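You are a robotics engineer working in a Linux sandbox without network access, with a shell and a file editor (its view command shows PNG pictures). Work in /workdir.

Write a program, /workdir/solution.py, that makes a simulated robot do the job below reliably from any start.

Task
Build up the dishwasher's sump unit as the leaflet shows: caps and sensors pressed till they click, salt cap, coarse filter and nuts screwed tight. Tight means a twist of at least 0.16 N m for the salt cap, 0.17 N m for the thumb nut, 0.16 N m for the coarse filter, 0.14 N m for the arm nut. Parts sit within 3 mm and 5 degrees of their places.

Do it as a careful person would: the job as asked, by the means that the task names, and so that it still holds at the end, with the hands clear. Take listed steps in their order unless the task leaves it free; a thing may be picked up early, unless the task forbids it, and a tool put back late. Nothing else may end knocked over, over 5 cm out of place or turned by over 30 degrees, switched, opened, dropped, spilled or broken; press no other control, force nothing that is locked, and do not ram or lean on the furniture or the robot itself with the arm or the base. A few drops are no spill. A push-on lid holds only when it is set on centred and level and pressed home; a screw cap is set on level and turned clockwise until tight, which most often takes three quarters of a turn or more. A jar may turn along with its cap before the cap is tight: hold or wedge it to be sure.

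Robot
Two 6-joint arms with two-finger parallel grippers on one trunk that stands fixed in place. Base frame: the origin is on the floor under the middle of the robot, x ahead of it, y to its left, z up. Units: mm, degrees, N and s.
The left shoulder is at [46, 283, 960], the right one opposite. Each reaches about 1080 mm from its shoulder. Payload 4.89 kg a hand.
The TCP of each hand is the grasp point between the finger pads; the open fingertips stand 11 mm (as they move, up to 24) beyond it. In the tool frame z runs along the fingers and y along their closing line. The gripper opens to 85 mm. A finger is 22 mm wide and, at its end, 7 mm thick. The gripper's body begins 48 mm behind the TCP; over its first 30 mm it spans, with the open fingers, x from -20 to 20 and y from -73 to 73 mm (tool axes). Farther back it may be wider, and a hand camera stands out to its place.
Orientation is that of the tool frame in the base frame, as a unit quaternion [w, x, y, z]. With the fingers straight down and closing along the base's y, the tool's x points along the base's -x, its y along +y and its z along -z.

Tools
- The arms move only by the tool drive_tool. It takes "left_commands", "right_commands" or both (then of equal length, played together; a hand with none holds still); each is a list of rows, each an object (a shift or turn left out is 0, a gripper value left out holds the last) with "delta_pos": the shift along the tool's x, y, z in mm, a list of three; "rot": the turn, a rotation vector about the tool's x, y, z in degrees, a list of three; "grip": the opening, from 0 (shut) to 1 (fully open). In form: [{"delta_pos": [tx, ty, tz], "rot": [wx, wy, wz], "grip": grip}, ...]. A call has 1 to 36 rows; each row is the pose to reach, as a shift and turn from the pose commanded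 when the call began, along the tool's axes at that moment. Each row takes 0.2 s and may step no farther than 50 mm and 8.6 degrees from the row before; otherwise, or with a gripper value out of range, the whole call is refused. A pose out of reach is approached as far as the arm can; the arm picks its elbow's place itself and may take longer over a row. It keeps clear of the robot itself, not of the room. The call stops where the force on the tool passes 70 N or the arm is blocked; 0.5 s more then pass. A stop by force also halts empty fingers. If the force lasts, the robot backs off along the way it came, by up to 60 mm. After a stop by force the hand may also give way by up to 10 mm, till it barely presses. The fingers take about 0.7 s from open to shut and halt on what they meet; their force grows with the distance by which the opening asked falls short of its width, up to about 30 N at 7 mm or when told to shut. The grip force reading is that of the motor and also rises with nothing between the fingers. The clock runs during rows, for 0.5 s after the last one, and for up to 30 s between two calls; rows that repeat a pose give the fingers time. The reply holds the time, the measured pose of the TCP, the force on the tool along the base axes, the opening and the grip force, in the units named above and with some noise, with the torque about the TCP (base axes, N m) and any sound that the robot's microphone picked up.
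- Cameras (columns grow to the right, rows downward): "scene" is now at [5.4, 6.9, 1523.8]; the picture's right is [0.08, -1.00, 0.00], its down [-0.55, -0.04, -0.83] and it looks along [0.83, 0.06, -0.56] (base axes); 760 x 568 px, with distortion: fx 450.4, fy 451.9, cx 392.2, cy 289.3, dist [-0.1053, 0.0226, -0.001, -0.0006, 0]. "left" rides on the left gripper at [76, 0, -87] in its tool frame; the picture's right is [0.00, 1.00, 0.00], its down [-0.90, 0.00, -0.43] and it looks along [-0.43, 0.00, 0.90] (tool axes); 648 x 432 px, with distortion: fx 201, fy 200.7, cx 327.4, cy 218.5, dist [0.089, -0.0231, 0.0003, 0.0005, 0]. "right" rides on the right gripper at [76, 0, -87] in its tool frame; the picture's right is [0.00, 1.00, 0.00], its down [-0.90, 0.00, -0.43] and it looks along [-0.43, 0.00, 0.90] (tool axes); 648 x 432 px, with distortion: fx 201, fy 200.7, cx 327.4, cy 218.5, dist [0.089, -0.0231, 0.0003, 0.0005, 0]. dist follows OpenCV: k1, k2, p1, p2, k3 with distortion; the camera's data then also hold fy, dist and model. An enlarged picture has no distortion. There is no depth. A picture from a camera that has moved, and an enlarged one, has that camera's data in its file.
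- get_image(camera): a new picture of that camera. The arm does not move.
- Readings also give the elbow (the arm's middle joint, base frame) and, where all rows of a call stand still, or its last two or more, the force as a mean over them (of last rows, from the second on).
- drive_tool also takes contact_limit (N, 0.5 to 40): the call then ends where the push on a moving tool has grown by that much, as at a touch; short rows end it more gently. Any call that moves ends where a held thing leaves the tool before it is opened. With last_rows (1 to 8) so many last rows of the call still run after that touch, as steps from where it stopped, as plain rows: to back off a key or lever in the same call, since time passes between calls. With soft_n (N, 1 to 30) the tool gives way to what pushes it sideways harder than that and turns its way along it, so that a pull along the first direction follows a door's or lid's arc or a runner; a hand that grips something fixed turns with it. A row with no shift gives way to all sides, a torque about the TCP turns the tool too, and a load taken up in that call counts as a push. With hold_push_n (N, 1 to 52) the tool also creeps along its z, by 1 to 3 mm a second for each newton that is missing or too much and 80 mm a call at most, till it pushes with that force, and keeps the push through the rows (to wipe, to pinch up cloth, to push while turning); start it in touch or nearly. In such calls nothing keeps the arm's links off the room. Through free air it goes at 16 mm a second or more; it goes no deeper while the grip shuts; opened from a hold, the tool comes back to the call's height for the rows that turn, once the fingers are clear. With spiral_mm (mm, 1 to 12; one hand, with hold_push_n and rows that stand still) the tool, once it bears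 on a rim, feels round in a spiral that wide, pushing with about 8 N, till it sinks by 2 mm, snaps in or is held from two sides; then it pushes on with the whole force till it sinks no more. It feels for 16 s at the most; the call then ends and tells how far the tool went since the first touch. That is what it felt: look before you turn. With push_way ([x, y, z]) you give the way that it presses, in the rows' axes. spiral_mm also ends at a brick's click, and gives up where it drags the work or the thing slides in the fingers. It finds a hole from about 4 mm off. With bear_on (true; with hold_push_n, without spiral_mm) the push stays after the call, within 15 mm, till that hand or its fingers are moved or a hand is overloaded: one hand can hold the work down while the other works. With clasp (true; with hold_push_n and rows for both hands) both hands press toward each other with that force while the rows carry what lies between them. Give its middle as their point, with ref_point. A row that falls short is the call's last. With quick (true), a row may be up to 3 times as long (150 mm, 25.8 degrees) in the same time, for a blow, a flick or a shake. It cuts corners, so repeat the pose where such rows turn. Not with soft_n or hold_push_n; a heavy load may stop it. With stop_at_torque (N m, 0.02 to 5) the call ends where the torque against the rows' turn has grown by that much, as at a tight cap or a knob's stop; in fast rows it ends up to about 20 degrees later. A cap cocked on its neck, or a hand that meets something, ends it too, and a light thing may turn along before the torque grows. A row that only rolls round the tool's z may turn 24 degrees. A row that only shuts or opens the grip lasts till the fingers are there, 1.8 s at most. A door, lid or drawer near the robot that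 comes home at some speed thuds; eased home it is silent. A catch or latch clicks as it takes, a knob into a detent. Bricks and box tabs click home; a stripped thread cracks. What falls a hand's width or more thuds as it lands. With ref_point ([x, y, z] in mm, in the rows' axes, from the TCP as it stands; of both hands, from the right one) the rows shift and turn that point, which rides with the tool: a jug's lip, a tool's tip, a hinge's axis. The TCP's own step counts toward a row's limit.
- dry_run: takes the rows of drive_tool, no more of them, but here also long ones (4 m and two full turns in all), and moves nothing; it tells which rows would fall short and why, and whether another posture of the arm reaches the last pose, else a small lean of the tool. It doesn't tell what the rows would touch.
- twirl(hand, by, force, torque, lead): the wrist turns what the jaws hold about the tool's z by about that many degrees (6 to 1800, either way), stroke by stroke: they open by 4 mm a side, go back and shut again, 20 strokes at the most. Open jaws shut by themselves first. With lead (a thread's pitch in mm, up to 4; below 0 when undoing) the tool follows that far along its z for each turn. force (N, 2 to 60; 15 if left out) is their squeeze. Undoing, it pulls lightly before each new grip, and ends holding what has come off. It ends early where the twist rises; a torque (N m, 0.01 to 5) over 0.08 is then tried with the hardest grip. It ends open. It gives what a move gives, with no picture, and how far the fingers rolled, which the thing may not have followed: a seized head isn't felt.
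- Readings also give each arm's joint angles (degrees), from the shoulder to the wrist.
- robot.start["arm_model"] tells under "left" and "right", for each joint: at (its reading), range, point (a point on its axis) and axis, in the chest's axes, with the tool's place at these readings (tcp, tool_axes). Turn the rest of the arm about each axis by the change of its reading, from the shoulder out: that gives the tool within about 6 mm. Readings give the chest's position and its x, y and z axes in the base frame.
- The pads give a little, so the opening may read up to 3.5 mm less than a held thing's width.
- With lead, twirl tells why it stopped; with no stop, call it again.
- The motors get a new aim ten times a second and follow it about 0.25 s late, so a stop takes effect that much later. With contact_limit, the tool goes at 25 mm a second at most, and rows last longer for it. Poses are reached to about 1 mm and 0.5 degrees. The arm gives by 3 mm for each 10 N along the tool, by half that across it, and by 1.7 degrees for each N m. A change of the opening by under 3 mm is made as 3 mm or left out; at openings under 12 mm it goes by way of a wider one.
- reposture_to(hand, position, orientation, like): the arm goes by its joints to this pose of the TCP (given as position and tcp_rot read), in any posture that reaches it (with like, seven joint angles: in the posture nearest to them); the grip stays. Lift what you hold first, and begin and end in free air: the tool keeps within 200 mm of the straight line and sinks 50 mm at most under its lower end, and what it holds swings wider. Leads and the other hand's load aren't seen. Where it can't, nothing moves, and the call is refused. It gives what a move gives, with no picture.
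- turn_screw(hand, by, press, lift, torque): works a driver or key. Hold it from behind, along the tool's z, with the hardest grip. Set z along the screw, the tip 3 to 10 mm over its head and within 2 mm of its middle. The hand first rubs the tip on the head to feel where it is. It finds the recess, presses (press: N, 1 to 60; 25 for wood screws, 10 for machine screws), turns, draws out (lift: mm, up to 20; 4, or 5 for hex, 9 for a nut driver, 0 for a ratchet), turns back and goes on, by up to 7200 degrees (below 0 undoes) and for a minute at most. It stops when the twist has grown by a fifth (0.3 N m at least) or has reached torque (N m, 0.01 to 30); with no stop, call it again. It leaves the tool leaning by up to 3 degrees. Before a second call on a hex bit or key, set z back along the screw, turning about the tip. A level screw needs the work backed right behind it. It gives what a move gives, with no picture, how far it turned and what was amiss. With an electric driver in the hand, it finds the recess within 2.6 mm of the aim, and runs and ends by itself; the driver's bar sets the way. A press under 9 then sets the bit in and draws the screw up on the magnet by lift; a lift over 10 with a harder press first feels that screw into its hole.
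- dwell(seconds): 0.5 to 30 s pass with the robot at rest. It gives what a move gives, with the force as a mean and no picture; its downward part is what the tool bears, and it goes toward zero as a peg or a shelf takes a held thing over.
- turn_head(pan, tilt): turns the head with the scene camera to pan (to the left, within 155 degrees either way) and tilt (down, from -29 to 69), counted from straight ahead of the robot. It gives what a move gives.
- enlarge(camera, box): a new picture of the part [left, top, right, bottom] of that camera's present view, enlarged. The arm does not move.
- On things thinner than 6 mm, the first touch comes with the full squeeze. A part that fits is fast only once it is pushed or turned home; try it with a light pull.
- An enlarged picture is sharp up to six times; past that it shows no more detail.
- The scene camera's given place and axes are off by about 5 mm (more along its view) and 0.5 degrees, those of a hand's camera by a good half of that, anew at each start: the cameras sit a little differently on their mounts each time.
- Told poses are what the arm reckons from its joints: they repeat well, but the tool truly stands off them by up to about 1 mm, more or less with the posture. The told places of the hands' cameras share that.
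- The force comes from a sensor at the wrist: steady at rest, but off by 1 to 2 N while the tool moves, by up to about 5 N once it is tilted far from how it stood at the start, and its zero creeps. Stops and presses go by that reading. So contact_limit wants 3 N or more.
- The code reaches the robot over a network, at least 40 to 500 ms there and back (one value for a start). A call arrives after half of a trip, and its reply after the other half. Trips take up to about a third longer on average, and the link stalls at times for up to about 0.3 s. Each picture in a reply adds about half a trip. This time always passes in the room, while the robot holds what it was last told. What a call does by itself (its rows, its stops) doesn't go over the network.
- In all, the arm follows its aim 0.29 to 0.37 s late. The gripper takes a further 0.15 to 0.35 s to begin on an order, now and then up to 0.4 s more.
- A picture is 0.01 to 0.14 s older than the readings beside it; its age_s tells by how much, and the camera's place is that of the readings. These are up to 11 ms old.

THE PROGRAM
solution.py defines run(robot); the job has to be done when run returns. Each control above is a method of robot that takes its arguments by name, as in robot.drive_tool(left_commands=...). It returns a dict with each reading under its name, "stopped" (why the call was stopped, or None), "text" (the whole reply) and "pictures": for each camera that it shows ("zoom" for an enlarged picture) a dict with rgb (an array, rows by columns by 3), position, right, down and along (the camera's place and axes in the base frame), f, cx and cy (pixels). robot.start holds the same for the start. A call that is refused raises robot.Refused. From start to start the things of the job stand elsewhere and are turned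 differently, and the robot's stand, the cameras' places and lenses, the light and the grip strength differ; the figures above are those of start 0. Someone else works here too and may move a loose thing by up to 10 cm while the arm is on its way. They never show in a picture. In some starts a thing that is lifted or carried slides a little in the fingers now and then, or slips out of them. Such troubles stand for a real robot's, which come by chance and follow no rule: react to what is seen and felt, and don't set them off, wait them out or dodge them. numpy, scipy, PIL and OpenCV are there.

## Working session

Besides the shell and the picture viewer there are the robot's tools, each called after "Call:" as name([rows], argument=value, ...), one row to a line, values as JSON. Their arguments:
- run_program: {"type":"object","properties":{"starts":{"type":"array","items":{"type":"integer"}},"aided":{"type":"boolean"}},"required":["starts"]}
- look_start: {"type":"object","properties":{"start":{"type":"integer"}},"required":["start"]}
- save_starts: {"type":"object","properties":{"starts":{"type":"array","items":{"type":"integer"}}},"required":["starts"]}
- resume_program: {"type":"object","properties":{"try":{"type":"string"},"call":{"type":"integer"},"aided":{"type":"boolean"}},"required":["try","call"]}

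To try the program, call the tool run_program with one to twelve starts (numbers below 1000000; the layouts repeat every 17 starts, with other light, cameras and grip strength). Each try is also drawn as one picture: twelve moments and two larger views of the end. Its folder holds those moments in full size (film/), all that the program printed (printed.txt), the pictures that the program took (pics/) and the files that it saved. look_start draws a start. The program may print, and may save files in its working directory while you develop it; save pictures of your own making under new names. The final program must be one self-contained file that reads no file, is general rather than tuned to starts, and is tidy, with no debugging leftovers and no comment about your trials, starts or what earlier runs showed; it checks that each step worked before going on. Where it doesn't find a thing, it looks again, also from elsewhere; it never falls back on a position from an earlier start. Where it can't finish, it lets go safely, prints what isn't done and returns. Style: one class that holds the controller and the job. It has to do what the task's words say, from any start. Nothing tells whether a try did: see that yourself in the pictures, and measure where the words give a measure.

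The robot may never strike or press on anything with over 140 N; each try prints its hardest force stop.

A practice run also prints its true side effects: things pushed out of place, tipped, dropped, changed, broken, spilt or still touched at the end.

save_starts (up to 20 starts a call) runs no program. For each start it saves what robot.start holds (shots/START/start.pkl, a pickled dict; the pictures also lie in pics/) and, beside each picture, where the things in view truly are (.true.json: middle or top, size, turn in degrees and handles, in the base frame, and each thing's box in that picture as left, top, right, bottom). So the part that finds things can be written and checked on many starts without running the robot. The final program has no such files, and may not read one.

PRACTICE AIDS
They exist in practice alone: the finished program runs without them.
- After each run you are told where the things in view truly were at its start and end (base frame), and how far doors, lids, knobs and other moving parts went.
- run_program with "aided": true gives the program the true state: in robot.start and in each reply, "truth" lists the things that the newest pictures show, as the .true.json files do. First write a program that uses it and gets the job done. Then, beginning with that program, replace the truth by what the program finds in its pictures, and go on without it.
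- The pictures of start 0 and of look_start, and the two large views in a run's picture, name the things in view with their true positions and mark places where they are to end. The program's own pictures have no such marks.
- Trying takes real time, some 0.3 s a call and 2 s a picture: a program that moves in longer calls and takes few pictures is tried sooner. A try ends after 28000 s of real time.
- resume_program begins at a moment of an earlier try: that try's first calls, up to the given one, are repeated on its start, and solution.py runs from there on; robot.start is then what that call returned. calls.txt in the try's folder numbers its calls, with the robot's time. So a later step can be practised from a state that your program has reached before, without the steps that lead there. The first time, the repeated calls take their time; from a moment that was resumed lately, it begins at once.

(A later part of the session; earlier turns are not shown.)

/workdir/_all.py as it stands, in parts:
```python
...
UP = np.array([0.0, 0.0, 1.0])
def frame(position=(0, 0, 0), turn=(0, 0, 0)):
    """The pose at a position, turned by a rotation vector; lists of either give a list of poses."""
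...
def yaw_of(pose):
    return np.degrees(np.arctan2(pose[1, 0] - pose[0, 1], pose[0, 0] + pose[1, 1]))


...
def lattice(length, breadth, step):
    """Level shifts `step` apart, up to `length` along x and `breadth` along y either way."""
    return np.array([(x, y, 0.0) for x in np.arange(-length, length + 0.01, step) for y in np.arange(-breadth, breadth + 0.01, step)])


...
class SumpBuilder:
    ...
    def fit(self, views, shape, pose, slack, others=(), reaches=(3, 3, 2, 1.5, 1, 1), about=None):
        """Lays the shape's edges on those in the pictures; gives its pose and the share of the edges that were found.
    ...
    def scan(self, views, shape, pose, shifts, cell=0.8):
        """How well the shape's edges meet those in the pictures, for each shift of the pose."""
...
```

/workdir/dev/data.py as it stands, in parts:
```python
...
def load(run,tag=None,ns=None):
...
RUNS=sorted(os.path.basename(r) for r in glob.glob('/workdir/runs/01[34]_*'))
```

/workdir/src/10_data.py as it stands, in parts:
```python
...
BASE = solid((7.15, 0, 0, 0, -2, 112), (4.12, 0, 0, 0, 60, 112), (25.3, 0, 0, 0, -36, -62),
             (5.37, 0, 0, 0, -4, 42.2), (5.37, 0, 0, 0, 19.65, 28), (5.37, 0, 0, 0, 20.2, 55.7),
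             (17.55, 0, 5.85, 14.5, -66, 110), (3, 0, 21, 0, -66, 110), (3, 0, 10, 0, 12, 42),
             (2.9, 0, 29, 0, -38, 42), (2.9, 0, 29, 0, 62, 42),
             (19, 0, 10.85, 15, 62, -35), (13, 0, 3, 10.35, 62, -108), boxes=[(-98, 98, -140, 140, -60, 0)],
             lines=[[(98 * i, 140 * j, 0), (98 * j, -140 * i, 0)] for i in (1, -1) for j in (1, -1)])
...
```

```bash
cd /workdir && cat dev/devbase.py dev/exp2.py dev/exp3.py dev/mock.py dev/find1.py dev/data.py dev/lg.sh
```

```text
import os, pickle, time, re, traceback
np.set_printoptions(suppress=True, precision=2, linewidth=200)
START = int(re.search(r'start(\d+)', os.getcwd()).group(1)) if 'start' in os.getcwd() else -1
def overlay(self, view, items, scale=1.5):
    im = cv2.resize(view.rgb[:, :, ::-1], None, fx=scale, fy=scale, interpolation=cv2.INTER_CUBIC)
    for shape, pose, others in items:
        for u in self.project(view, self.edges(view, shape, pose, others)[0])[0]:
            cv2.circle(im, tuple((((u + .5) * scale - .5) * 16).astype(int)), 20, (255, 0, 255), -1, cv2.LINE_AA, 4)
    return im
def shape_name(shape):
    return 'base' if shape is BASE else next((n for n, k in KINDS.items() if k.shape is shape), 'other')
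class DevBase(SumpBuilder):
    ncall = 0; nview = 0; quiet = False; truth = None; tag = ''
    def log(self, *a):
        with open('log.txt', 'a') as f: print(*a, file=f)
    def call(self, control, **k):
        t = time.time(); r = super().call(control, **k); self.ncall += 1
        if r.get('truth'): self.truth = r['truth']
        if control not in ('enlarge', 'get_image'):
            h = k.get('hand') or ('left' if 'left_commands' in k else 'right')
            n = len(k.get(h + '_commands', ()))
            opts = {a: (round(b, 2) if isinstance(b, float) else b) for a, b in k.items() if 'commands' not in a and a not in ('push_way', 'hand', 'ref_point')}
            extra = [l for l in r['text'].split('\n') if not re.match(r'(time|left_|right_|chest|head pan|ok$|done$|\w+ joints allow)', l) and l.strip()]
            foot = self.foot(self.held[h]) if self.held[h] else ''
            self.log(f"#{self.ncall} t{r['time']:.0f} {time.time()-t:.1f}s {h[0]} {control[:5]}{n} {opts or ''} p{np.array(r[h+'_position'])} F{r[h+'_wrist_force']} T{r[h+'_ft_torque']} w{r[h+'_width']}/{r[h+'_grip_force']} {foot}", ' | '.join(extra)[:400])
        return r
    def drive(self, hand, *a, **k):
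        r = super().drive(hand, *a, **k); d = inv(self.aimed[hand]) @ self.told(hand)
        with open('err.txt', 'a') as f: print(self.ncall, hand, int(bool(r)), *(self.told(hand)[:3,3]-self.aimed[hand][:3,3]).round(2), *turn_of(d).round(2), *self.state[hand+'_wrist_force'], file=f)
        return r
    def picture(self, camera, box):
        v = super().picture(camera, box); v.rgb = self.state['pictures']['zoom']['rgb']; self.nview += 1; v.n = self.nview; v.fits = []; v.tag = self.tag; v.call = self.ncall
        self.save_view(v); return v
    def look(self, hand, point, radius):
        v = super().look(hand, point, radius); self.save_view(v); return v
    def save_view(self, v):
        os.makedirs('v', exist_ok=True)
        d = {k: x for k, x in vars(v).items() if k not in ('image', 'rgb', 'maps')}; d['truth'] = self.state.get('truth'); d['base'] = self.base
        d['parts'] = [(p.name, p.pose) for p in self.parts]
        pickle.dump(d, open(f'v/{v.n:03d}.pkl', 'wb'))
        if not os.path.exists(f'v/{v.n:03d}.png'): cv2.imwrite(f'v/{v.n:03d}.png', v.rgb[:, :, ::-1])
    def fit(self, views, shape, pose, slack, others=(), **k):
        new, score = super().fit(views, shape, pose, slack, others, **k)
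        if not self.quiet:
            about = k.get('about'); about = frame(pose[:3, 3]) if about is None else about
            d = inv(about) @ new @ inv(pose) @ about
            self.log(f'   fit {shape_name(shape)} v{[v.n for v in views]} d{d[:3,3]} r{turn_of(d)} score {score:.2f} at {(inv(self.base)@new)[:3,3] if self.base is not None else new[:3,3]}')
            v = views[-1]; v.fits.append((shape_name(shape), new)); self.save_view(v)
            cv2.imwrite(f'v/o{v.n:03d}.jpg', overlay(self, v, [(shape, new, others)]))
        return new, score
    def from_truth(self):
        T = self.robot.start['truth']; self.parts = []
        arm = next(t for t in T if t['name'] == 'spray arm')
        self.base = frame((arm['centre'][0] + 155, arm['centre'][1], 808))
        for t in T:
            if t['name'] in KINDS:
                yaw = t['yaw'] + (90 if t['name'] != 'coarse filter' else 0)
                self.parts.append(SimpleNamespace(name=t['name'], kind=KINDS[t['name']], pose=frame((*t['centre'][:2], 748), (0, 0, yaw)), done=False))
class Dev(DevBase):
    def setup(self):
        self.from_truth()
        self.parts.append(SimpleNamespace(name='arm nut', kind=KINDS['arm nut'], pose=frame((706, 412, 748)), done=False))
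        self.park('right'); b, s = self.calibrate('left'); self.base = frame(b[:3,3], UP*yaw_of(b))
        self.park('left'); b, s = self.calibrate('right'); self.bias['right'] = self.base[:3,3]-b[:3,3]
        for p in self.parts: p.pose[2,3] = self.base[2,3]+MAT
    def extra_views(self, hand, part):
        for yaw in (50, -50):
            top = part.kind.shape.tubes[:,2].max()
            self.travel(hand, self.within_reach(hand, frame(part.pose[:3,3]+UP*(top+60), UP*yaw) @ DOWN), 85)
            v = self.look_at(hand, part.kind, part.pose, 10)
            part.pose, _ = self.fit([v], part.kind.shape, part.pose, (10,10,0,0,0,0), reaches=(6,5,3,2,1))
    def trial(self, i):
        name, x, y, z = STEPS[i]; self.log('=====', name)
        part = next(p for p in self.parts if p.name == name and not p.done); kind = part.kind
        rise = kind.entry + 10
        if name == 'spray arm':
            plan = self.plan(part, kind.grips[1], frame((-18,0,0)) @ part.pose, True, 45); self.extra_views(plan.hand, part)
            self.take(plan); self.move(plan.hand, frame(UP*5) @ plan.goal @ plan.grasp); self.shift(plan.hand, -UP*8, 2, contact_limit=4)
            part.pose = self.tool(plan.hand) @ inv(plan.grasp); self.set_fingers(plan.hand, plan.opening); self.held[plan.hand] = None; self.shift(plan.hand, UP*40)
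        for attempt in range(3):
            plan = self.plan(part, kind.grips[0], self.base @ frame((x, y, z)), name in KEYED, rise)
            self.log('plan', plan.hand, plan.lean, plan.merit, plan.grasp[:3,3]); hand = plan.hand
            self.park('left' if hand == 'right' else 'right')
            if name in ('arm nut', 'coarse filter', 'steel screen'): self.extra_views(hand, part)
            try:
                self.take(plan); self.hover(plan, rise); break
            except RuntimeError as e:
                self.log('LOST', e); self.held[hand] = None; self.shift(hand, UP*40); self.set_fingers(hand, 85); r = self.call('get_image', camera='scene')
                t = min((t for t in r['truth'] if t['name'] == name), key=lambda t: norm(np.array(t['centre'])-self.tool(hand)[:3,3])); self.log(t)
                part.pose = frame((*t['centre'][:2], t['foot_top_z'][0]), (0,0,t['yaw'] + (90 if name != 'coarse filter' else 0)))
        self.move(hand, frame(UP*(rise-7)) @ plan.goal @ plan.grasp)
        def down(limit, to=-4):
            for k in range(5):
                f = self.foot(plan); v = np.array([0,0,max(to-f[2], -16)])
                if k == 0: v[:2] = -f[:2]
                if self.shift(hand, v, step=2, contact_limit=limit) or self.foot(plan)[2] < to+1: break
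        down(4); down(8)
        if kind.fixing == 'screw': self.screw_trial(plan)
        else: part.pose = self.tool(hand) @ inv(plan.grasp)
        hand = plan.hand; part.done = True
        self.set_fingers(hand, plan.opening); self.held[hand] = None
        self.shift(hand, UP*40, step=15)
        v = self.look_at(hand, kind, part.pose)
        part.pose, _ = self.fit([v], kind.shape, part.pose, (1,1,3,0,0,0), self.around(part, part.pose))
    def screw_trial(self, plan):
        part, kind = plan.part, plan.part.kind; grip = kind.grips[0]
        sp = self.plan_strokes(part, plan.goal); self.log('strokes', sp.hand, sp.lean, sp.start, sp.stroke)
        hand = plan.hand; part.pose = self.tool(hand) @ inv(plan.grasp); h = self.foot(plan)[2]; spot = np.append(part.pose[:2,3], plan.goal[2,3])
        def helix(start, angle, step, load):
            a = np.linspace(0, angle, 1+int(np.ceil(angle/step)))[1:]; c = start
            return frame(spot + np.outer(-a/360*kind.pitch - load, UP), np.outer(-a, UP)) @ frame(-spot) @ c
        self.drive(hand, helix(self.aim(hand), 30, 6, 1), stop_at_torque=.12); total = 30; bar = yaw_of(part.pose) - 30
        self.set_fingers(hand, grip.width+8); self.held[hand] = None; self.shift(hand, UP*30)
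        if sp.hand != hand: self.park(hand)
        hand = plan.hand = sp.hand; plan.grasp = sp.grasp; at = None
        for n in range(40):
            b = sp.start if grip.key is None else sp.start - (sp.start - bar) % 180
            stroke = min(sp.stroke - (sp.start - b), 180 if grip.key is not None else 160)
            h_now = max(h - total/360*kind.pitch, -1)
            pose = lambda b: frame(spot + UP*h_now, UP*b) @ sp.grasp
            if at is None:
                self.travel(hand, frame(UP*30) @ pose(b), grip.width+8); self.move(hand, pose(b), 10); self.set_fingers(hand, 0)
            else:
                if grip.key is not None:
                    self.set_fingers(hand, grip.width+8); self.shift(hand, UP*25); self.move(hand, frame(UP*25) @ pose(b)); self.move(hand, pose(b), 10); self.set_fingers(hand, 0)
                else:
                    back = [pose(a) for a in np.linspace(at, b, 1+int(np.ceil((b-at)/20)))[1:]]
                    rows = [self.aim(hand)] + back + [back[-1]]*2
                    self.drive(hand, rows, [grip.width+8]*(len(rows)-1)+[0], quick=True)
            start = self.tool(hand)
            stopped = self.drive(hand, helix(self.aim(hand), stroke, 8, .7), stop_at_torque=.12)
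            got = -yaw_of(self.tool(hand) @ inv(start)); got += 360*(got < -20); total += got; at = b - got; bar = at
            self.log('   total', round(total), 'dz', round((self.tool(hand)-start)[2,3],2))
            if stopped: break
        self.held[hand] = plan; part.pose = frame(spot + UP*max(h - total/360*kind.pitch, 0), UP*bar)
        for k in range(16):
            rows = helix(self.aim(hand), 3, 3, 0)
            self.drive(hand, [rows[0]]*3)
            if 'crack' in self.state['text']: break
def run(robot):
    d = Dev(robot)
    try:
        d.setup()
        for i in {11:[6], 28:[8,14,15,16], 45:[8,10], 62:[11,12,13]}[START]: d.trial(i)
    except Exception:
        d.log(traceback.format_exc())
class Dev(DevBase):
    def go(self):
        self.from_truth(); truth_parts = self.parts; self.parts = []
        self.park('right'); self.park('left')
        self.call('turn_head', pan=0, tilt=42); self.tag = 'scene'
        self.picture('scene', (1, 1, 759, 567)); self.picture('scene', (130, 100, 630, 474))
        self.tag = 'cal'
        for hand in SIDES:
            b, s = self.calibrate(hand); self.log('cal', s, b[:3,3], turn_of(b))
            if hand == 'left': self.base = frame(b[:3,3], UP*yaw_of(b))
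            else: self.bias[hand] = self.base[:3,3]-b[:3,3]
            self.tag = 'survey'; sg = SIDES[hand]
            for aside in (-0.4, 0.4):
                self.face(hand, placed(self.base, (-50, sg*315, MAT)), 380, sg*aside)
                for y in (315, 0)[:1 + (aside < 0)]:
                    for x in (-135, 35): self.look(hand, placed(self.base, (x, sg*y, MAT + 10)), 120)
            for t in self.robot.start['truth']:
                if t['name'] in KINDS and t['tilt'] > 3 and (t['centre'][1] - self.base[1,3])*sg > 0:
                    self.tag = 'near ' + t['name']
                    for aside in (-0.4, 0.4):
                        self.face(hand, t['centre'], 190, aside); self.look(hand, t['centre'], 50)
            self.park(hand); self.tag = 'cal'
        pickle.dump(self.robot.start['truth'], open('truth.pkl', 'wb'))
def run(robot):
    d = Dev(robot)
    try: d.go()
    except Exception: d.log(traceback.format_exc())
import sys,os,json,pickle,copy
sys.path.insert(0,'/workdir')
start=int(sys.argv[1]); d=f'/tmp/mock/000_start{start}'; os.system(f'rm -rf {d}'); os.makedirs(d); os.chdir(d)
import solution as S
from solution import np,frame,Rotation,norm,inv,turn_of
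class Mock:
    class Refused(Exception): pass
    def __init__(s):
        s.start=pickle.load(open(f'/workdir/shots/{start%17}/start.pkl','rb')); s.start['truth']=json.load(open(f'/workdir/shots/{start%17}/pics/000_scene.true.json'))['things']
        s.st=dict(s.start); s.T={}
        for h in S.SIDES:
            w,x,y,z=s.st[h+'_tcp_rot']; s.T[h]=frame(s.st[h+'_position'],Rotation.from_quat([x,y,z,w]).as_rotvec(degrees=True))
    def out(s,dt=1):
        s.st=dict(s.st,time=s.st['time']+dt,text='twist',stopped=None)
        for h,T in s.T.items():
            q=Rotation.from_matrix(T[:3,:3]).as_quat(); s.st[h+'_position']=T[:3,3].round(1).tolist(); s.st[h+'_tcp_rot']=q[[3,0,1,2]].round(3).tolist()
        return s.st
    def drive_tool(s,**k):
        for h in S.SIDES:
            rows=k.get(h+'_commands')
            if rows is None: continue
            json.dumps(k); assert 1<=len(rows)<=36; last=np.eye(4); n=len(rows)
            for i,r in enumerate(rows):
                P=frame(r.get('delta_pos',(0,0,0)),r.get('rot',(0,0,0))); D=inv(last)@P
                assert norm(D[:3,3])<=50 and norm(turn_of(D))<=(25.8 if k.get('quick') else 24 if norm(turn_of(D)[:2])<1e-3 else 8.6),(i,D[:3,3],turn_of(D)); last=P
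                if 'grip' in r: s.st[h+'_width']=max(r['grip']*85,20)
            s.T[h]=s.T[h]@last
        return s.out(n*.2+.9)
    def twirl(s,**k): return s.out()
    def turn_head(s,**k): return s.out()
    def dwell(s,**k): return s.out()
    def enlarge(s,camera,box):
        assert camera=='scene' or box[0]>=0 and box[1]>=0 and box[2]<=648 and box[3]<=432; C=s.T.get(camera,np.eye(4))@S.CAMERA; z=648/(box[2]-box[0])
        s.out(.5); r=dict(text='',stopped=None); r['pictures']={'zoom':dict(rgb=np.zeros((436,648,3),np.uint8),position=C[:3,3],right=C[:3,0],down=C[:3,1],along=C[:3,2],f=201*z,cx=(327-box[0])*z,cy=(218-box[1])*z)}; return r
m=Mock(); S.run(m); t=open('log.txt').read(); print(start,'sim time',m.st['time'],t[t.find('Traceback'):][-500:] if 'Traceback' in t else 'ok')
from data import *
def prep(run):
    b=builder(); V=load(run,'survey'); b.base=V[0].base
    for h in SIDES:
        pl=[]
        for v in V:
            if v.source==h:
                g=placed(b.base,lattice(90,130,10)); g=g[b.in_view(v,g)]; u=b.project(v,g)[0].astype(int); pl+=list(tint(v.image[u[:,1],u[:,0]]))
        b.grey[h]=np.median(pl,0)
    b.bench=b.base; b.mat=b.find_mat(V)
    b.parts=[SimpleNamespace(name=n,kind=KINDS[n],pose=None,done=False,score=0) for n,*_ in STEPS]
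    return b,V,pickle.load(open(f'../runs/{run}/truth.pkl','rb'))
def report(b,T):
    out=[]
    for p in b.parts:
        if p.pose is None: out.append(f'**{p.name} MISSING'); continue
        c=placed(p.pose,(0,0,max(p.kind.shape.tubes[:,2].max(),p.kind.shape.boxes[:,5].max(initial=0))/2)); ts=[t for t in T if t['name']==p.name]
        if not ts: out.append(f'[{p.name} {p.score:.2f} {(c-b.base[:3,3]).round()} t{tilt_of(p.pose):.0f}]'); continue
        t=min(ts,key=lambda t:norm(c-t['centre'])); e=norm(c-t['centre'])
        bad=e>9 or abs(tilt_of(p.pose)-t['tilt'])>8
        out.append(f"**{p.name} {p.score:.2f} e{e:.0f} t{tilt_of(p.pose):.0f}/{t['tilt']}" if bad else f"{p.score*100:.0f}"+(f" t{tilt_of(p.pose):.0f}/{t['tilt']}" if t['tilt'] or tilt_of(p.pose)>1 else ''))
    print(' '.join(out),flush=True)
if __name__=='__main__':
  for run in [r for r in RUNS if len(sys.argv)<2 or r.split('start')[1] in sys.argv[1:]]:
    b,V,T=prep(run); t0=time.time()
    spots=placed(b.base,lattice(190,520,3)+(-50,0,0)); b.search(V,b.parts,spots[b.ground(spots)<b.base[2,3]-1])
    print(run[9:],f'{time.time()-t0:.0f}s',b.mat.boxes[0,:4],end=' '); report(b,T)
    pickle.dump([(p.name,p.pose) for p in b.parts],open(f'/tmp/found_{run}.pkl','wb'))
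import sys,pickle,glob,os,time
sys.path.insert(0,'/workdir')
import numpy as np, cv2
np.set_printoptions(suppress=True,precision=2,linewidth=200)
G={}
exec(compile(''.join(open(f).read() for f in sorted(glob.glob('/workdir/src/[0-8]*.py'))),'/workdir/_all.py','exec'),G)
open('/workdir/_all.py','w').write(''.join(open(f).read() for f in sorted(glob.glob('/workdir/src/[0-8]*.py'))))
globals().update({k:v for k,v in G.items() if not k.startswith('__')})
from mont import mont
def load(run,tag=None,ns=None):
    out=[]
    for f in sorted(glob.glob(f'/workdir/runs/{run}/v/[0-9]*.pkl')):
        d=pickle.load(open(f,'rb'))
        if (tag is None or d.get('tag','').startswith(tag)) and (ns is None or d['n'] in ns):
            v=SimpleNamespace(**d); v.rgb=cv2.imread(f[:-4]+'.png')[:,:,::-1].copy(); v.image=cv2.GaussianBlur(v.rgb.astype(np.float32),(0,0),.8); v.maps={}
            if not hasattr(v,'fingers'): v.fingers=[(B.gripper(v.width),v.tool)]; v.source=v.hand
            out.append(v)
    return out
def builder():
    b=SumpBuilder(SimpleNamespace(start=pickle.load(open('/workdir/shots/0/start.pkl','rb')))); return b
B=builder()
def overlay(view, items, scale=1.0):
    im = cv2.resize(view.rgb[:, :, ::-1], None, fx=scale, fy=scale, interpolation=cv2.INTER_CUBIC)
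    for shape, pose, *others in items:
        for u in B.project(view, B.edges(view, shape, pose, *others)[0])[0]:
            cv2.circle(im, tuple((((u + .5) * scale - .5) * 16).astype(int)), 14, (255, 0, 255), -1, cv2.LINE_AA, 4)
    return im
RUNS=sorted(os.path.basename(r) for r in glob.glob('/workdir/runs/01[34]_*'))
#!/bin/bash
# compact log: lg.sh run [grep]
sed -e 's/stopped in row \([0-9]*\) ([a-z]* hand): the force on the tool changed by as much as was asked; the commanded pose now lies on the row.s line, as far along as the tool got/TOUCH\1/' -e "s/'contact_limit'/cl/; s/'hold_push_n'/push/; s/'stop_at_torque'/st/; s/ \+/ /g; s/ [0-9.]*s \([lr]\) / \1 /" /workdir/runs/$1/log.txt
```

View /workdir/start0/pics/000_scene.png

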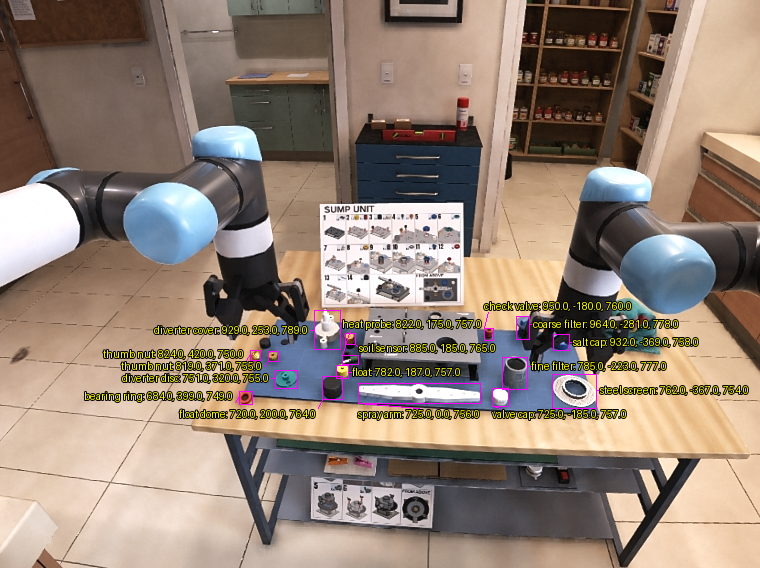

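```bash
cd /workdir/dev && cat > /tmp/a.py <<'E'
import sys; sys.path.insert(0,'/workdir/dev')
from data import *
ims=[]
for r in ['014_start1','014_start16']:
    for v in load(r,'scene'): ims.append(v.rgb[:,:,::-1]); print(v.rgb.shape,v.f)
cv2.imwrite('/tmp/m.png',np.vstack([np.hstack([cv2.resize(i,(760,568)) for i in ims[:2]]),np.hstack([cv2.resize(i,(760,568)) for i in ims[2:]])]))
E
python3 /tmp/a.py; cat mont.py
```

```text
(568, 760, 3) 341.8
(568, 760, 3) 549.5
(568, 760, 3) 384.6
(568, 760, 3) 618.1
import sys,cv2,numpy as np,os
def mont(files,out,cols=3,w=520):
    ims=[]
    for f in files:
        im=cv2.imread(f) if isinstance(f,str) else f
        h=int(w*2/3); sc=min(w/im.shape[1],h/im.shape[0]); im=cv2.resize(im,None,fx=sc,fy=sc,interpolation=cv2.INTER_AREA if sc<1 else cv2.INTER_CUBIC)
        c=np.zeros((h,w,3),np.uint8); c[:min(h,im.shape[0]),:min(w,im.shape[1])]=im[:h,:w]
        if isinstance(f,str): cv2.putText(c,os.path.basename(f)[:-4],(3,14),0,.5,(0,255,255),1)
        ims.append(c)
    while len(ims)%cols: ims.append(ims[0]*0)
    cv2.imwrite(out,np.vstack([np.hstack(ims[i:i+cols]) for i in range(0,len(ims),cols)]))
if __name__=='__main__': mont(sys.argv[4:],sys.argv[1],int(sys.argv[2]),int(sys.argv[3]))
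```

View /tmp/m.png

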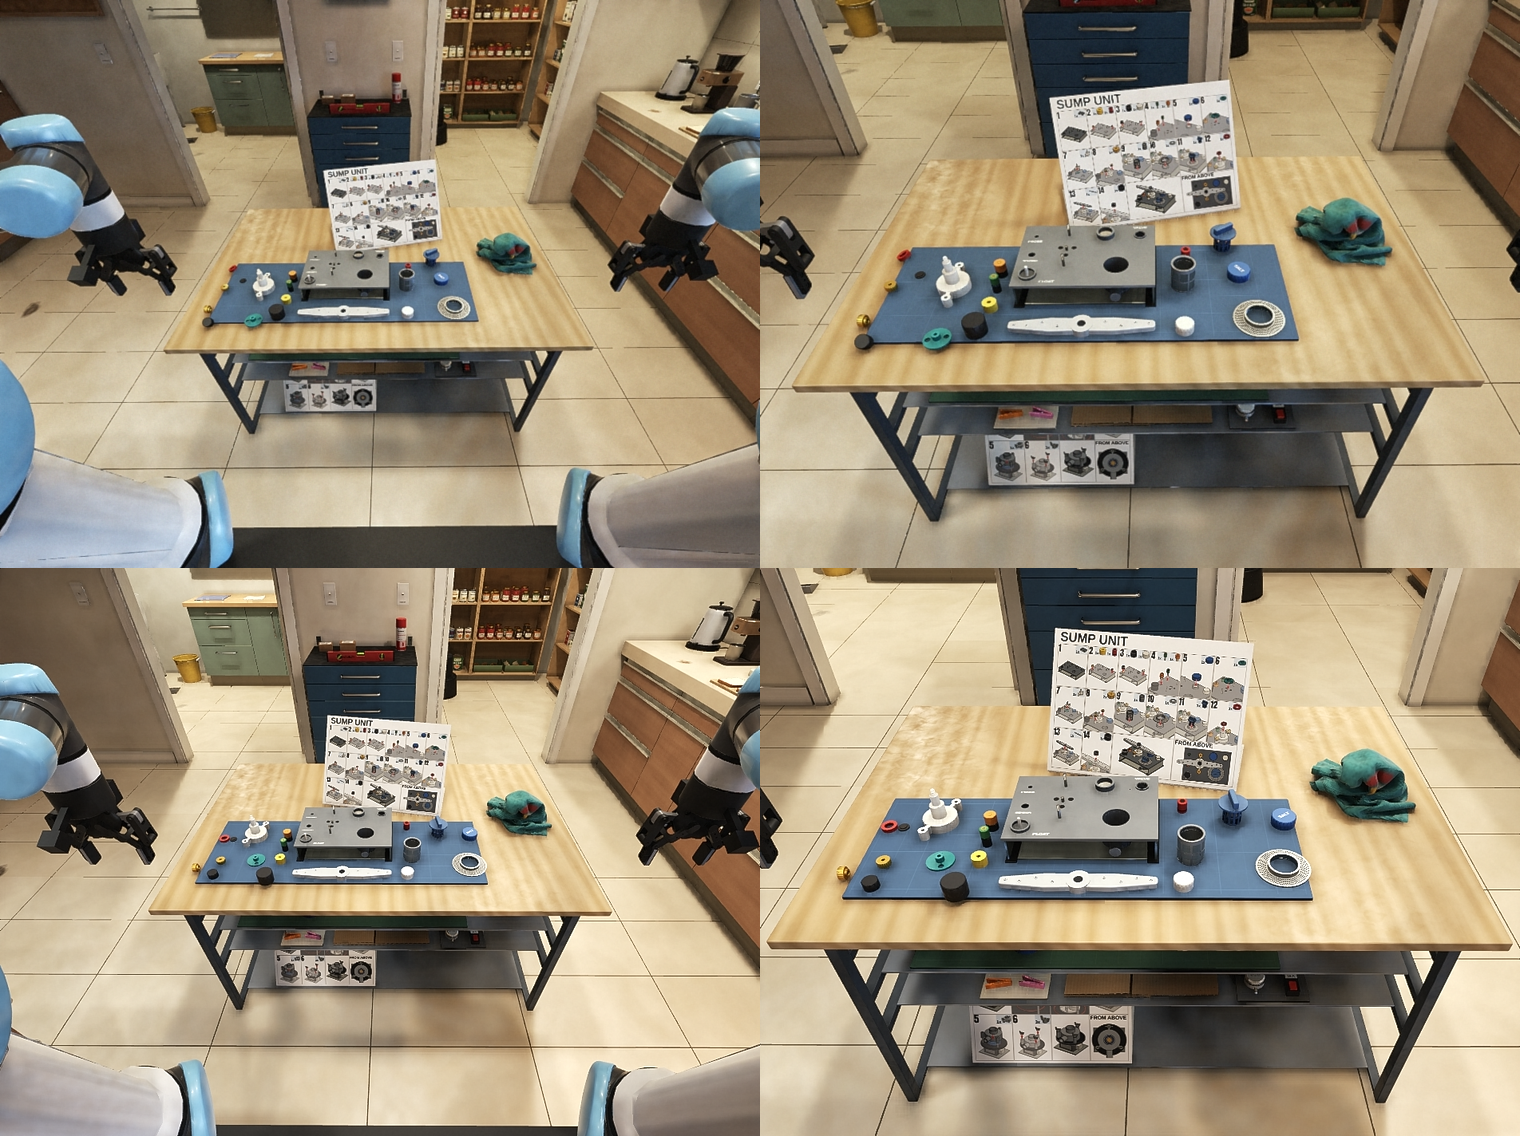

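```bash
cd /workdir && cat dev/tq.py; for r in 012_start11 012_start45 012_start62; do echo == $r; dev/lg.sh $r | grep -n -A24 "total" | tail -26 | cut -c1-190; done
```

```text
import re,sys
# z torque (and foot z) of the static steps after the last 'total'
L=open(f'/workdir/runs/{sys.argv[1]}/log.txt').read().split('\n')
out=[]
for l in L:
    if l.startswith(('=====','strokes','LOST','{')) or 'Error' in l: out.append('\n'+l[:150]+'\n')
    elif 'total' in l: out.append('['+l.strip()[6:]+']')
    elif 'drive3 ' in l and out and (out[-1].startswith(('[','T'))): out.append('T'+re.search(r'T\[.*?, .*?, (.*?)\]',l).group(1)+('!' if 'heard' in l else ''))
    elif "'contact_limit': 4" in l or "'contact_limit': 8} " in l:
        m=re.search(r'(\[[^]]*\]) (stopped|$)',l)
        if m: out.append('foot'+m.group(1)+m.group(2)[:4])
    elif 'heard' in l: out.append(l[l.index('heard'):][:40])
print(' '.join(out))
== 012_start11
39: total 134 dz -1.4
40-#48 t80 l drive3 p[888.6 20.5 837.2] F[-0.7, 0.8, 0.1] T[-0.09, -0.19, 0.11] w47.5/40.2 [-0.07 0.28 5. ] 
41-#49 t82 l drive3 p[888.9 20.7 837.2] F[0.8, 2.0, -0.1] T[-0.22, -0.01, 0.01] w47.5/40.1 [-0.06 0.32 5. ] 
42-#50 t83 l drive3 p[889.3 20.9 837.6] F[-0.3, 0.1, 0.6] T[0.0, -0.08, 0.1] w47.5/40.4 [0.06 0.35 5.4 ] 
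43-#51 t84 l drive3 p[889.6 21.1 837.5] F[0.8, 0.8, 0.2] T[-0.09, -0.02, 0.05] w47.5/40.5 [0.06 0.4 5.3 ] 
44-#52 t86 l drive3 p[889.8 21.3 837.3] F[-0.6, 0.1, 0.9] T[-0.01, -0.15, 0.13] w47.5/40.7 [-0.04 0.47 5.1 ] 
45-#53 t87 l drive3 p[890.2 21.4 837.3] F[-4.1, 2.4, -0.6] T[-0.16, -0.15, 0.09] w47.5/40.6 [0.02 0.46 5.1 ] 
46-#54 t89 l drive3 p[890.5 21.3 837.2] F[-4.4, 1.8, 0.8] T[-0.04, -0.1, 0.07] w47.5/40.6 [0.01 0.24 5. ] 
47-#55 t90 l drive3 p[890.8 21.4 837.2] F[-0.5, 0.8, 0.3] T[-0.08, -0.1, 0.07] w47.5/40.3 [-0. 0.3 5. ] 
48-#56 t92 l drive3 p[891.2 21.4 837.1] F[-1.3, 1.0, 0.9] T[-0.01, -0.12, 0.09] w47.5/40.2 [0.12 0.23 4.9 ] 
49-#57 t93 l drive3 p[891.5 21.4 837. ] F[-4.3, 1.1, 1.9] T[0.0, -0.11, 0.07] w47.5/40.8 [0.03 0.2 4.8 ] 
50-#58 t95 l drive3 p[891.8 21.4 837.1] F[-3.9, -0.1, 1.5] T[0.09, -0.12, 0.07] w47.5/41.0 [0.04 0.16 4.9 ] 
51-#59 t96 l drive3 p[892.1 21.4 837.1] F[-4.1, 1.0, 1.1] T[-0.14, -0.13, 0.07] w47.5/40.3 [-0.01 0.12 4.91] 
52-#60 t98 l drive3 p[892.6 21.8 837. ] F[-5.2, 0.2, 1.6] T[0.08, -0.18, 0.09] w47.5/40.2 [0.17 0.59 4.79] 
53-#61 t99 l drive3 p[892.9 21.8 837. ] F[-4.9, 0.4, 1.5] T[0.01, -0.21, 0.1] w47.5/40.3 [0.18 0.57 4.8 ] 
54-#62 t100 l drive3 p[893.4 21.4 837. ] F[-4.5, 0.7, 2.0] T[0.01, -0.17, 0.06] w47.5/40.2 [0.33 0.24 4.8 ] 
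55-#63 t102 l drive3 p[893.8 21.3 836.9] F[-5.9, 0.6, 2.0] T[0.06, -0.31, 0.12] w47.5/40.5 [0.38 0.21 4.7 ] 
56-#64 t104 l drive1 p[893.7 21.3 836.9] F[-1.4, 0.3, 1.8] T[0.05, -0.25, 0.12] w58.3/0.2 [0.28 0.21 4.7 ] 
57-#65 t105 l drive3 p[894.9 21.5 877.3] F[-0.5, 1.1, 1.0] T[-0.09, -0.12, 0.05] w58.3/0.2 
58- fit salt cap v[21] d[ 0.16 -0.73 -2.19] r[-0. -0. -0.] score 0.69 at [ 62.58 -36.31 2.81]
== 012_start45
94: total 1951 dz -0.8
95-#88 t208 l drive11 {'quick': True} p[792.4 85.1 856.4] F[-2.1, -1.6, 3.0] T[0.02, -0.06, -0.04] w24.0/27.0 
96-#89 t213 l drive20 {st: 0.12} p[790.2 97.9 855.9] F[-2.1, -1.1, 2.2] T[0.05, 0.14, 0.03] w24.0/27.3 
97: total 2111 dz -0.5
98-#90 t217 l drive12 {'quick': True} p[792.5 85.5 855.6] F[-3.0, -0.1, 0.8] T[0.04, -0.03, -0.01] w23.6/27.2 
99-#91 t220 l drive20 {st: 0.12} p[787.2 89.4 855. ] F[1.1, -1.7, 1.1] T[0.07, 0.01, -0.1] w23.6/26.3 stopped in row 11 (left hand): the torque grew by the amount asked; the commanded pose i
100: total 2178 dz -0.6
101-#92 t221 l drive3 p[786.9 89.6 855. ] F[0.2, -0.5, 0.9] T[0.15, -0.06, 0.15] w24.0/26.5 [ 0.54 -0.34 -0.83] 
102-#93 t223 l drive3 p[786.7 89.9 855. ] F[0.1, -0.1, 0.7] T[0.1, 0.0, 0.15] w24.0/26.6 [ 0.48 -0.38 -0.83] 
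103-#94 t224 l drive3 p[786.8 90.4 855.2] F[0.5, -0.7, 0.6] T[0.13, -0.1, 0.12] w24.0/27.1 [ 0.69 -0.16 -0.62] 
104-#95 t226 l drive3 p[786.6 90.6 855.2] F[0.3, -1.2, 0.8] T[0.15, -0.02, 0.09] w24.0/27.3 [ 0.55 -0.31 -0.63] 
105-#96 t227 l drive3 p[786.5 90.8 855.3] F[-0.1, 0.2, 0.4] T[0.1, -0.06, 0.1] w23.6/26.8 [ 0.54 -0.45 -0.52] 
106-#97 t228 l drive3 p[786.3 91. 855.2] F[0.5, 0.0, 1.1] T[0.12, 0.12, 0.03] w23.6/26.8 [ 0.37 -0.5 -0.63] 
107-#98 t230 l drive3 p[786.1 91.3 855.2] F[0.4, 0.0, 1.0] T[0.2, 0.07, 0.16] w23.1/26.4 [ 0.24 -0.54 -0.62] 
108-#99 t231 l drive3 p[786.3 91.8 854.9] F[-0.1, 0.4, 1.4] T[-0.01, 0.09, 0.17] w23.1/26.8 [ 0.45 -0.34 -0.92] 
109-#100 t233 l drive3 p[786.3 92.2 854.9] F[0.6, 0.2, 0.7] T[0.19, 0.01, 0.19] w23.1/27.1 [ 0.45 -0.34 -0.92] 
110-#101 t234 l drive3 p[786.2 92.4 855.2] F[-0.5, 0.3, 1.3] T[-0.01, 0.09, 0.26] w23.1/27.0 [ 0.39 -0.44 -0.61] 
111-#102 t236 l drive3 p[786. 92.7 855.2] F[0.1, -0.7, 0.9] T[-0.06, 0.11, 0.22] w23.6/27.1 [ 0.12 -0.44 -0.62] 
112-#103 t237 l drive3 p[786.3 93.1 855.1] F[0.0, -0.8, 0.5] T[0.21, -0.06, 0.19] w23.6/26.3 [ 0.39 -0.33 -0.71] 
113-#104 t238 l drive3 p[786.4 93.4 855. ] F[0.7, 0.7, 0.9] T[0.04, 0.13, 0.21] w24.0/26.8 [ 0.44 -0.44 -0.81] 
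114-#105 t240 l drive3 p[786.7 93.7 855. ] F[0.7, -1.2, 0.3] T[0.1, 0.06, 0.17] w24.0/27.0 [ 0.65 -0.38 -0.81] 
115-#106 t241 l drive3 p[786.9 93.9 855. ] F[1.0, -0.2, 0.3] T[0.18, 0.02, 0.15] w24.0/26.7 [ 0.73 -0.52 -0.82] 
116-#107 t242 l drive3 p[787. 94.2 854.9] F[0.3, -0.1, 0.2] T[0.0, 0.0, 0.09] w24.0/26.9 [ 0.76 -0.51 -0.91] 
117-#108 t244 l drive1 p[787. 94. 855.3] F[0.4, -0.5, 0.3] T[0.07, 0.02, -0.01] w34.0/0.2 [ 0.74 -0.77 -0.51] 
118-#109 t245 l drive3 p[786.6 94.1 895.7] F[0.5, -0.4, 0.2] T[0.05, 0.04, -0.01] w34.0/0.1 
119- fit thumb nut v[26] d[-0.04 0.44 0.18] r[-0. 0. 0.] score 0.88 at [-37.59 42.12 20.21]
== 012_start62
95: total 160 dz -3.2
96-#96 t144 r drive3 p[793.3 -12.4 852.2] F[-0.4, -0.1, 0.4] T[0.02, -0.04, 0.15] w12.0/23.7 [-0.9 -0.49 1.28] 
97-#97 t146 r drive3 p[793.3 -12.3 852.2] F[-0.2, 0.1, 1.0] T[-0.02, -0.03, 0.19] w12.0/23.7 [-0.89 -0.39 1.28] 
98-#98 t147 r drive3 p[793.3 -12.3 852.1] F[0.0, -0.3, 0.8] T[0.04, -0.01, 0.2] w12.0/24.0 [-0.89 -0.4 1.18] 
99-#99 t149 r drive3 p[793.3 -12.3 852.1] F[-0.5, -0.3, 0.6] T[0.02, -0.07, 0.25] w12.0/23.2 [-0.85 -0.54 1.18] 
100-#100 t150 r drive3 p[793.3 -12.3 852. ] F[-0.2, -0.1, 0.7] T[0.0, -0.03, 0.29] w12.0/24.0 [-0.85 -0.54 1.08] 
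101-#101 t152 r drive3 p[793.3 -12.4 852. ] F[-3.1, 4.2, 0.5] T[0.01, -0.05, 0.29] w12.0/23.5 [-0.88 -0.5 1.08] 
102-#102 t153 r drive3 p[793.4 -12.6 851.9] F[-3.0, 7.8, 0.8] T[-0.04, -0.05, 0.26] w12.0/24.0 [-1.03 -0.19 0.98] right hand out of reach, approached as far as the arm can: row 1 (row 1: joi
103-#103 t154 r drive3 p[793.4 -12.7 851.9] F[-2.3, 10.3, 0.8] T[-0.04, -0.02, 0.25] w12.0/24.3 [-1.2 -0.18 0.98] right hand out of reach, approached as far as the arm can: row 1 (row 1: joi
104-#104 t155 r drive3 p[793.5 -12.8 851.9] F[-2.4, 12.7, 0.8] T[0.01, -0.03, 0.24] w12.0/23.7 [-1.16 -0.01 0.99] right hand out of reach, approached as far as the arm can: row 1 (row 1: joi
105-#105 t156 r drive3 p[793.6 -13.2 852. ] F[-5.8, 14.5, 0.9] T[0.04, -0.05, 0.3] w12.4/24.1 [-1.31 0.11 1.1 ] right hand out of reach, approached as far as the arm can: row 1 (row 1: joint
106-#106 t157 r drive3 p[793.7 -13.4 851.9] F[-5.1, 16.4, 0.7] T[0.09, 0.01, 0.23] w12.4/24.3 [-1.3 0.32 1.01] right hand out of reach, approached as far as the arm can: row 1 (row 1: joint 
107-#107 t158 r drive3 p[793.7 -13.5 851.9] F[-4.6, 19.3, 0.7] T[0.07, 0.04, 0.22] w12.4/23.9 [-1.33 0.36 1.01] right hand out of reach, approached as far as the arm can: row 1 (row 1: joint
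108-#108 t159 r drive3 p[793.9 -14.2 851.9] F[-4.1, 19.6, 0.3] T[0.04, 0.02, 0.3] w12.4/23.8 [-1.4 0.32 1.04] right hand out of reach, approached as far as the arm can: row 1 (row 1: joint 6
109-#109 t160 r drive3 p[794.5 -16.4 851.8] F[-6.4, 16.9, 0.4] T[0.03, -0.09, 0.31] w12.4/23.3 [-0.64 -1.99 0.93] right hand out of reach, approached as far as the arm can: row 1 (row 1: joi
110-#110 t161 r drive3 p[794.6 -16.9 852.1] F[-4.8, 17.3, 0.2] T[0.0, 0.02, 0.19] w12.4/24.2 [-0.54 -2.49 1.23] right hand out of reach, approached as far as the arm can: row 1 (row 1: joint
111-#111 t162 r drive3 p[795.2 -19.7 852. ] F[-5.8, 16.3, 0.5] T[-0.15, -0.06, 0.28] w12.8/23.9 [-0.32 -4.8 1.16] right hand out of reach, approached as far as the arm can: row 1 (row 1: joi
112-#112 t164 r drive1 p[795.2 -19.6 852.1] F[-0.5, 0.4, 0.5] T[-0.06, -0.07, -0.01] w22.5/0.1 [-0.26 -4.97 1.25] 
113-#113 t166 r drive3 p[798.5 -27.3 893.1] F[-0.3, -0.1, 0.4] T[0.01, -0.04, -0.04] w22.5/0.2 
114- fit coarse filter v[35] d[0.45 0.15 0.84] r[-0. 0. -0.] score 0.51 at [-35.98 -62.35 -23.59]
```

```bash
cd /workdir
cat > /tmp/a.py <<'E'
import sys; sys.path.insert(0,'/workdir/dev')
from data import *
b=B
def spot_base(self, view):
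    shifts = lattice(60, 60, 6)
    found = []
    for x, y, _ in lattice(240, 360, 120):
        for z in (760, 810, 860):
            for yaw in range(-18, 19, 6):
                pose = frame((880 + x, y, z), UP * yaw)
                scores = self.scan([view], BASE, pose, shifts, 4)
                found.append((scores.max(), frame(shifts[scores.argmax()]) @ pose))
    found.sort(key=lambda e:-e[0])
    return found
for r in RUNS:
    V=load(r,'scene'); true=load(r,'survey')[0].base; t=time.time()
    f=spot_base(b,V[1]); 
    print(r,f'{time.time()-t:.1f}s',[(round(s,2),(p[:3,3]-true[:3,3]).round().tolist(),round(yaw_of(p))) for s,p in f[:3]])
    res=[b.fit([V[1]],BASE,p,(30,30,30,0,0,5),reaches=(12,10,8,6,4,3,3,3)) for s,p in f[:6]]
    print('     ',[(round(s,2),(p[:3,3]-true[:3,3]).round().tolist(),round(yaw_of(p),1)) for p,s in sorted(res,key=lambda e:-e[1])[:3]])
E
python3 /tmp/a.py 2>&1 | sed 's/np.float..//g'
```

```text
013_start0 2.0s [((0.59), [0.0, 2.0, 1.0], 0), ((0.54), [60.0, 2.0, -49.0], 0), ((0.51), [-60.0, 2.0, 51.0], 0)]
      [((0.49), [7.0, 2.0, -3.0], (-0.0)), ((0.49), [7.0, 2.0, -3.0], (-0.1)), ((0.49), [7.0, 2.0, -3.0], (-0.1))]
013_start9 2.0s [((0.48), [8.0, -2.0, 3.0], 0), ((0.41), [68.0, 4.0, -47.0], 0), ((0.4), [14.0, -2.0, 3.0], -6)]
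      [((0.47), [12.0, -3.0, 4.0], (0.2)), ((0.47), [12.0, -3.0, 4.0], (0.2)), ((0.27), [13.0, -3.0, 3.0], (0.5))]
014_start1 1.9s [((0.59), [-7.0, 1.0, -0.0], 0), ((0.54), [59.0, 13.0, -50.0], 0), ((0.49), [-61.0, -11.0, 50.0], 0)]
      [((0.35), [1.0, 0.0, -3.0], (0.5)), ((0.35), [2.0, 0.0, -3.0], (0.5)), ((0.35), [2.0, 0.0, -4.0], (0.5))]
014_start10 2.0s [((0.5), [-10.0, 6.0, 3.0], 0), ((0.44), [50.0, 18.0, -47.0], 0), ((0.4), [-10.0, 12.0, 3.0], 0)]
      [((0.44), [-2.0, 10.0, 1.0], (0.0)), ((0.44), [-2.0, 10.0, 1.0], (0.0)), ((0.44), [-2.0, 10.0, 1.0], (0.0))]
014_start13 2.0s [((0.48), [-5.0, 4.0, 2.0], 0), ((0.44), [55.0, 4.0, -48.0], 0), ((0.41), [-59.0, -2.0, 52.0], 0)]
      [((0.39), [-4.0, 4.0, 3.0], (0.2)), ((0.39), [-4.0, 4.0, 3.0], (0.2)), ((0.39), [-4.0, 4.0, 3.0], (0.2))]
014_start16 2.0s [((0.49), [-8.0, -5.0, 2.0], 0), ((0.43), [52.0, 1.0, -48.0], 0), ((0.4), [-74.0, -23.0, 52.0], 0)]
      [((0.44), [7.0, -4.0, -12.0], (-0.1)), ((0.44), [7.0, -4.0, -12.0], (-0.2)), ((0.43), [7.0, -4.0, -12.0], (-0.2))]
014_start2 2.1s [((0.47), [1.0, -1.0, 2.0], 0), ((0.43), [67.0, 5.0, -48.0], 0), ((0.37), [1.0, -1.0, 2.0], 6)]
      [((0.42), [4.0, 1.0, 3.0], (-0.0)), ((0.41), [4.0, 1.0, 2.0], (-0.1)), ((0.41), [4.0, 1.0, 2.0], (-0.1))]
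014_start4 2.0s [((0.44), [-5.0, -4.0, 2.0], 0), ((0.42), [55.0, -10.0, -48.0], 0), ((0.41), [55.0, -4.0, -48.0], 0)]
      [((0.49), [-1.0, -4.0, 1.0], (-0.3)), ((0.48), [-1.0, -4.0, 1.0], (-0.3)), ((0.48), [-1.0, -4.0, 1.0], (-0.3))]
014_start5 2.1s [((0.49), [-4.0, -1.0, 2.0], 0), ((0.47), [56.0, 5.0, -48.0], 0), ((0.44), [-10.0, -1.0, 2.0], 0)]
      [((0.38), [-0.0, 2.0, -1.0], (0.3)), ((0.38), [-0.0, 2.0, -1.0], (0.2)), ((0.37), [0.0, 2.0, -2.0], (0.2))]
014_start6 2.1s [((0.48), [-9.0, -11.0, 2.0], 0), ((0.46), [51.0, -5.0, -48.0], 0), ((0.45), [-9.0, -11.0, 2.0], 0)]
      [((0.38), [-9.0, -9.0, 4.0], (-0.6)), ((0.37), [-8.0, -9.0, 4.0], (-0.5)), ((0.37), [-8.0, -9.0, 4.0], (-0.5))]
```

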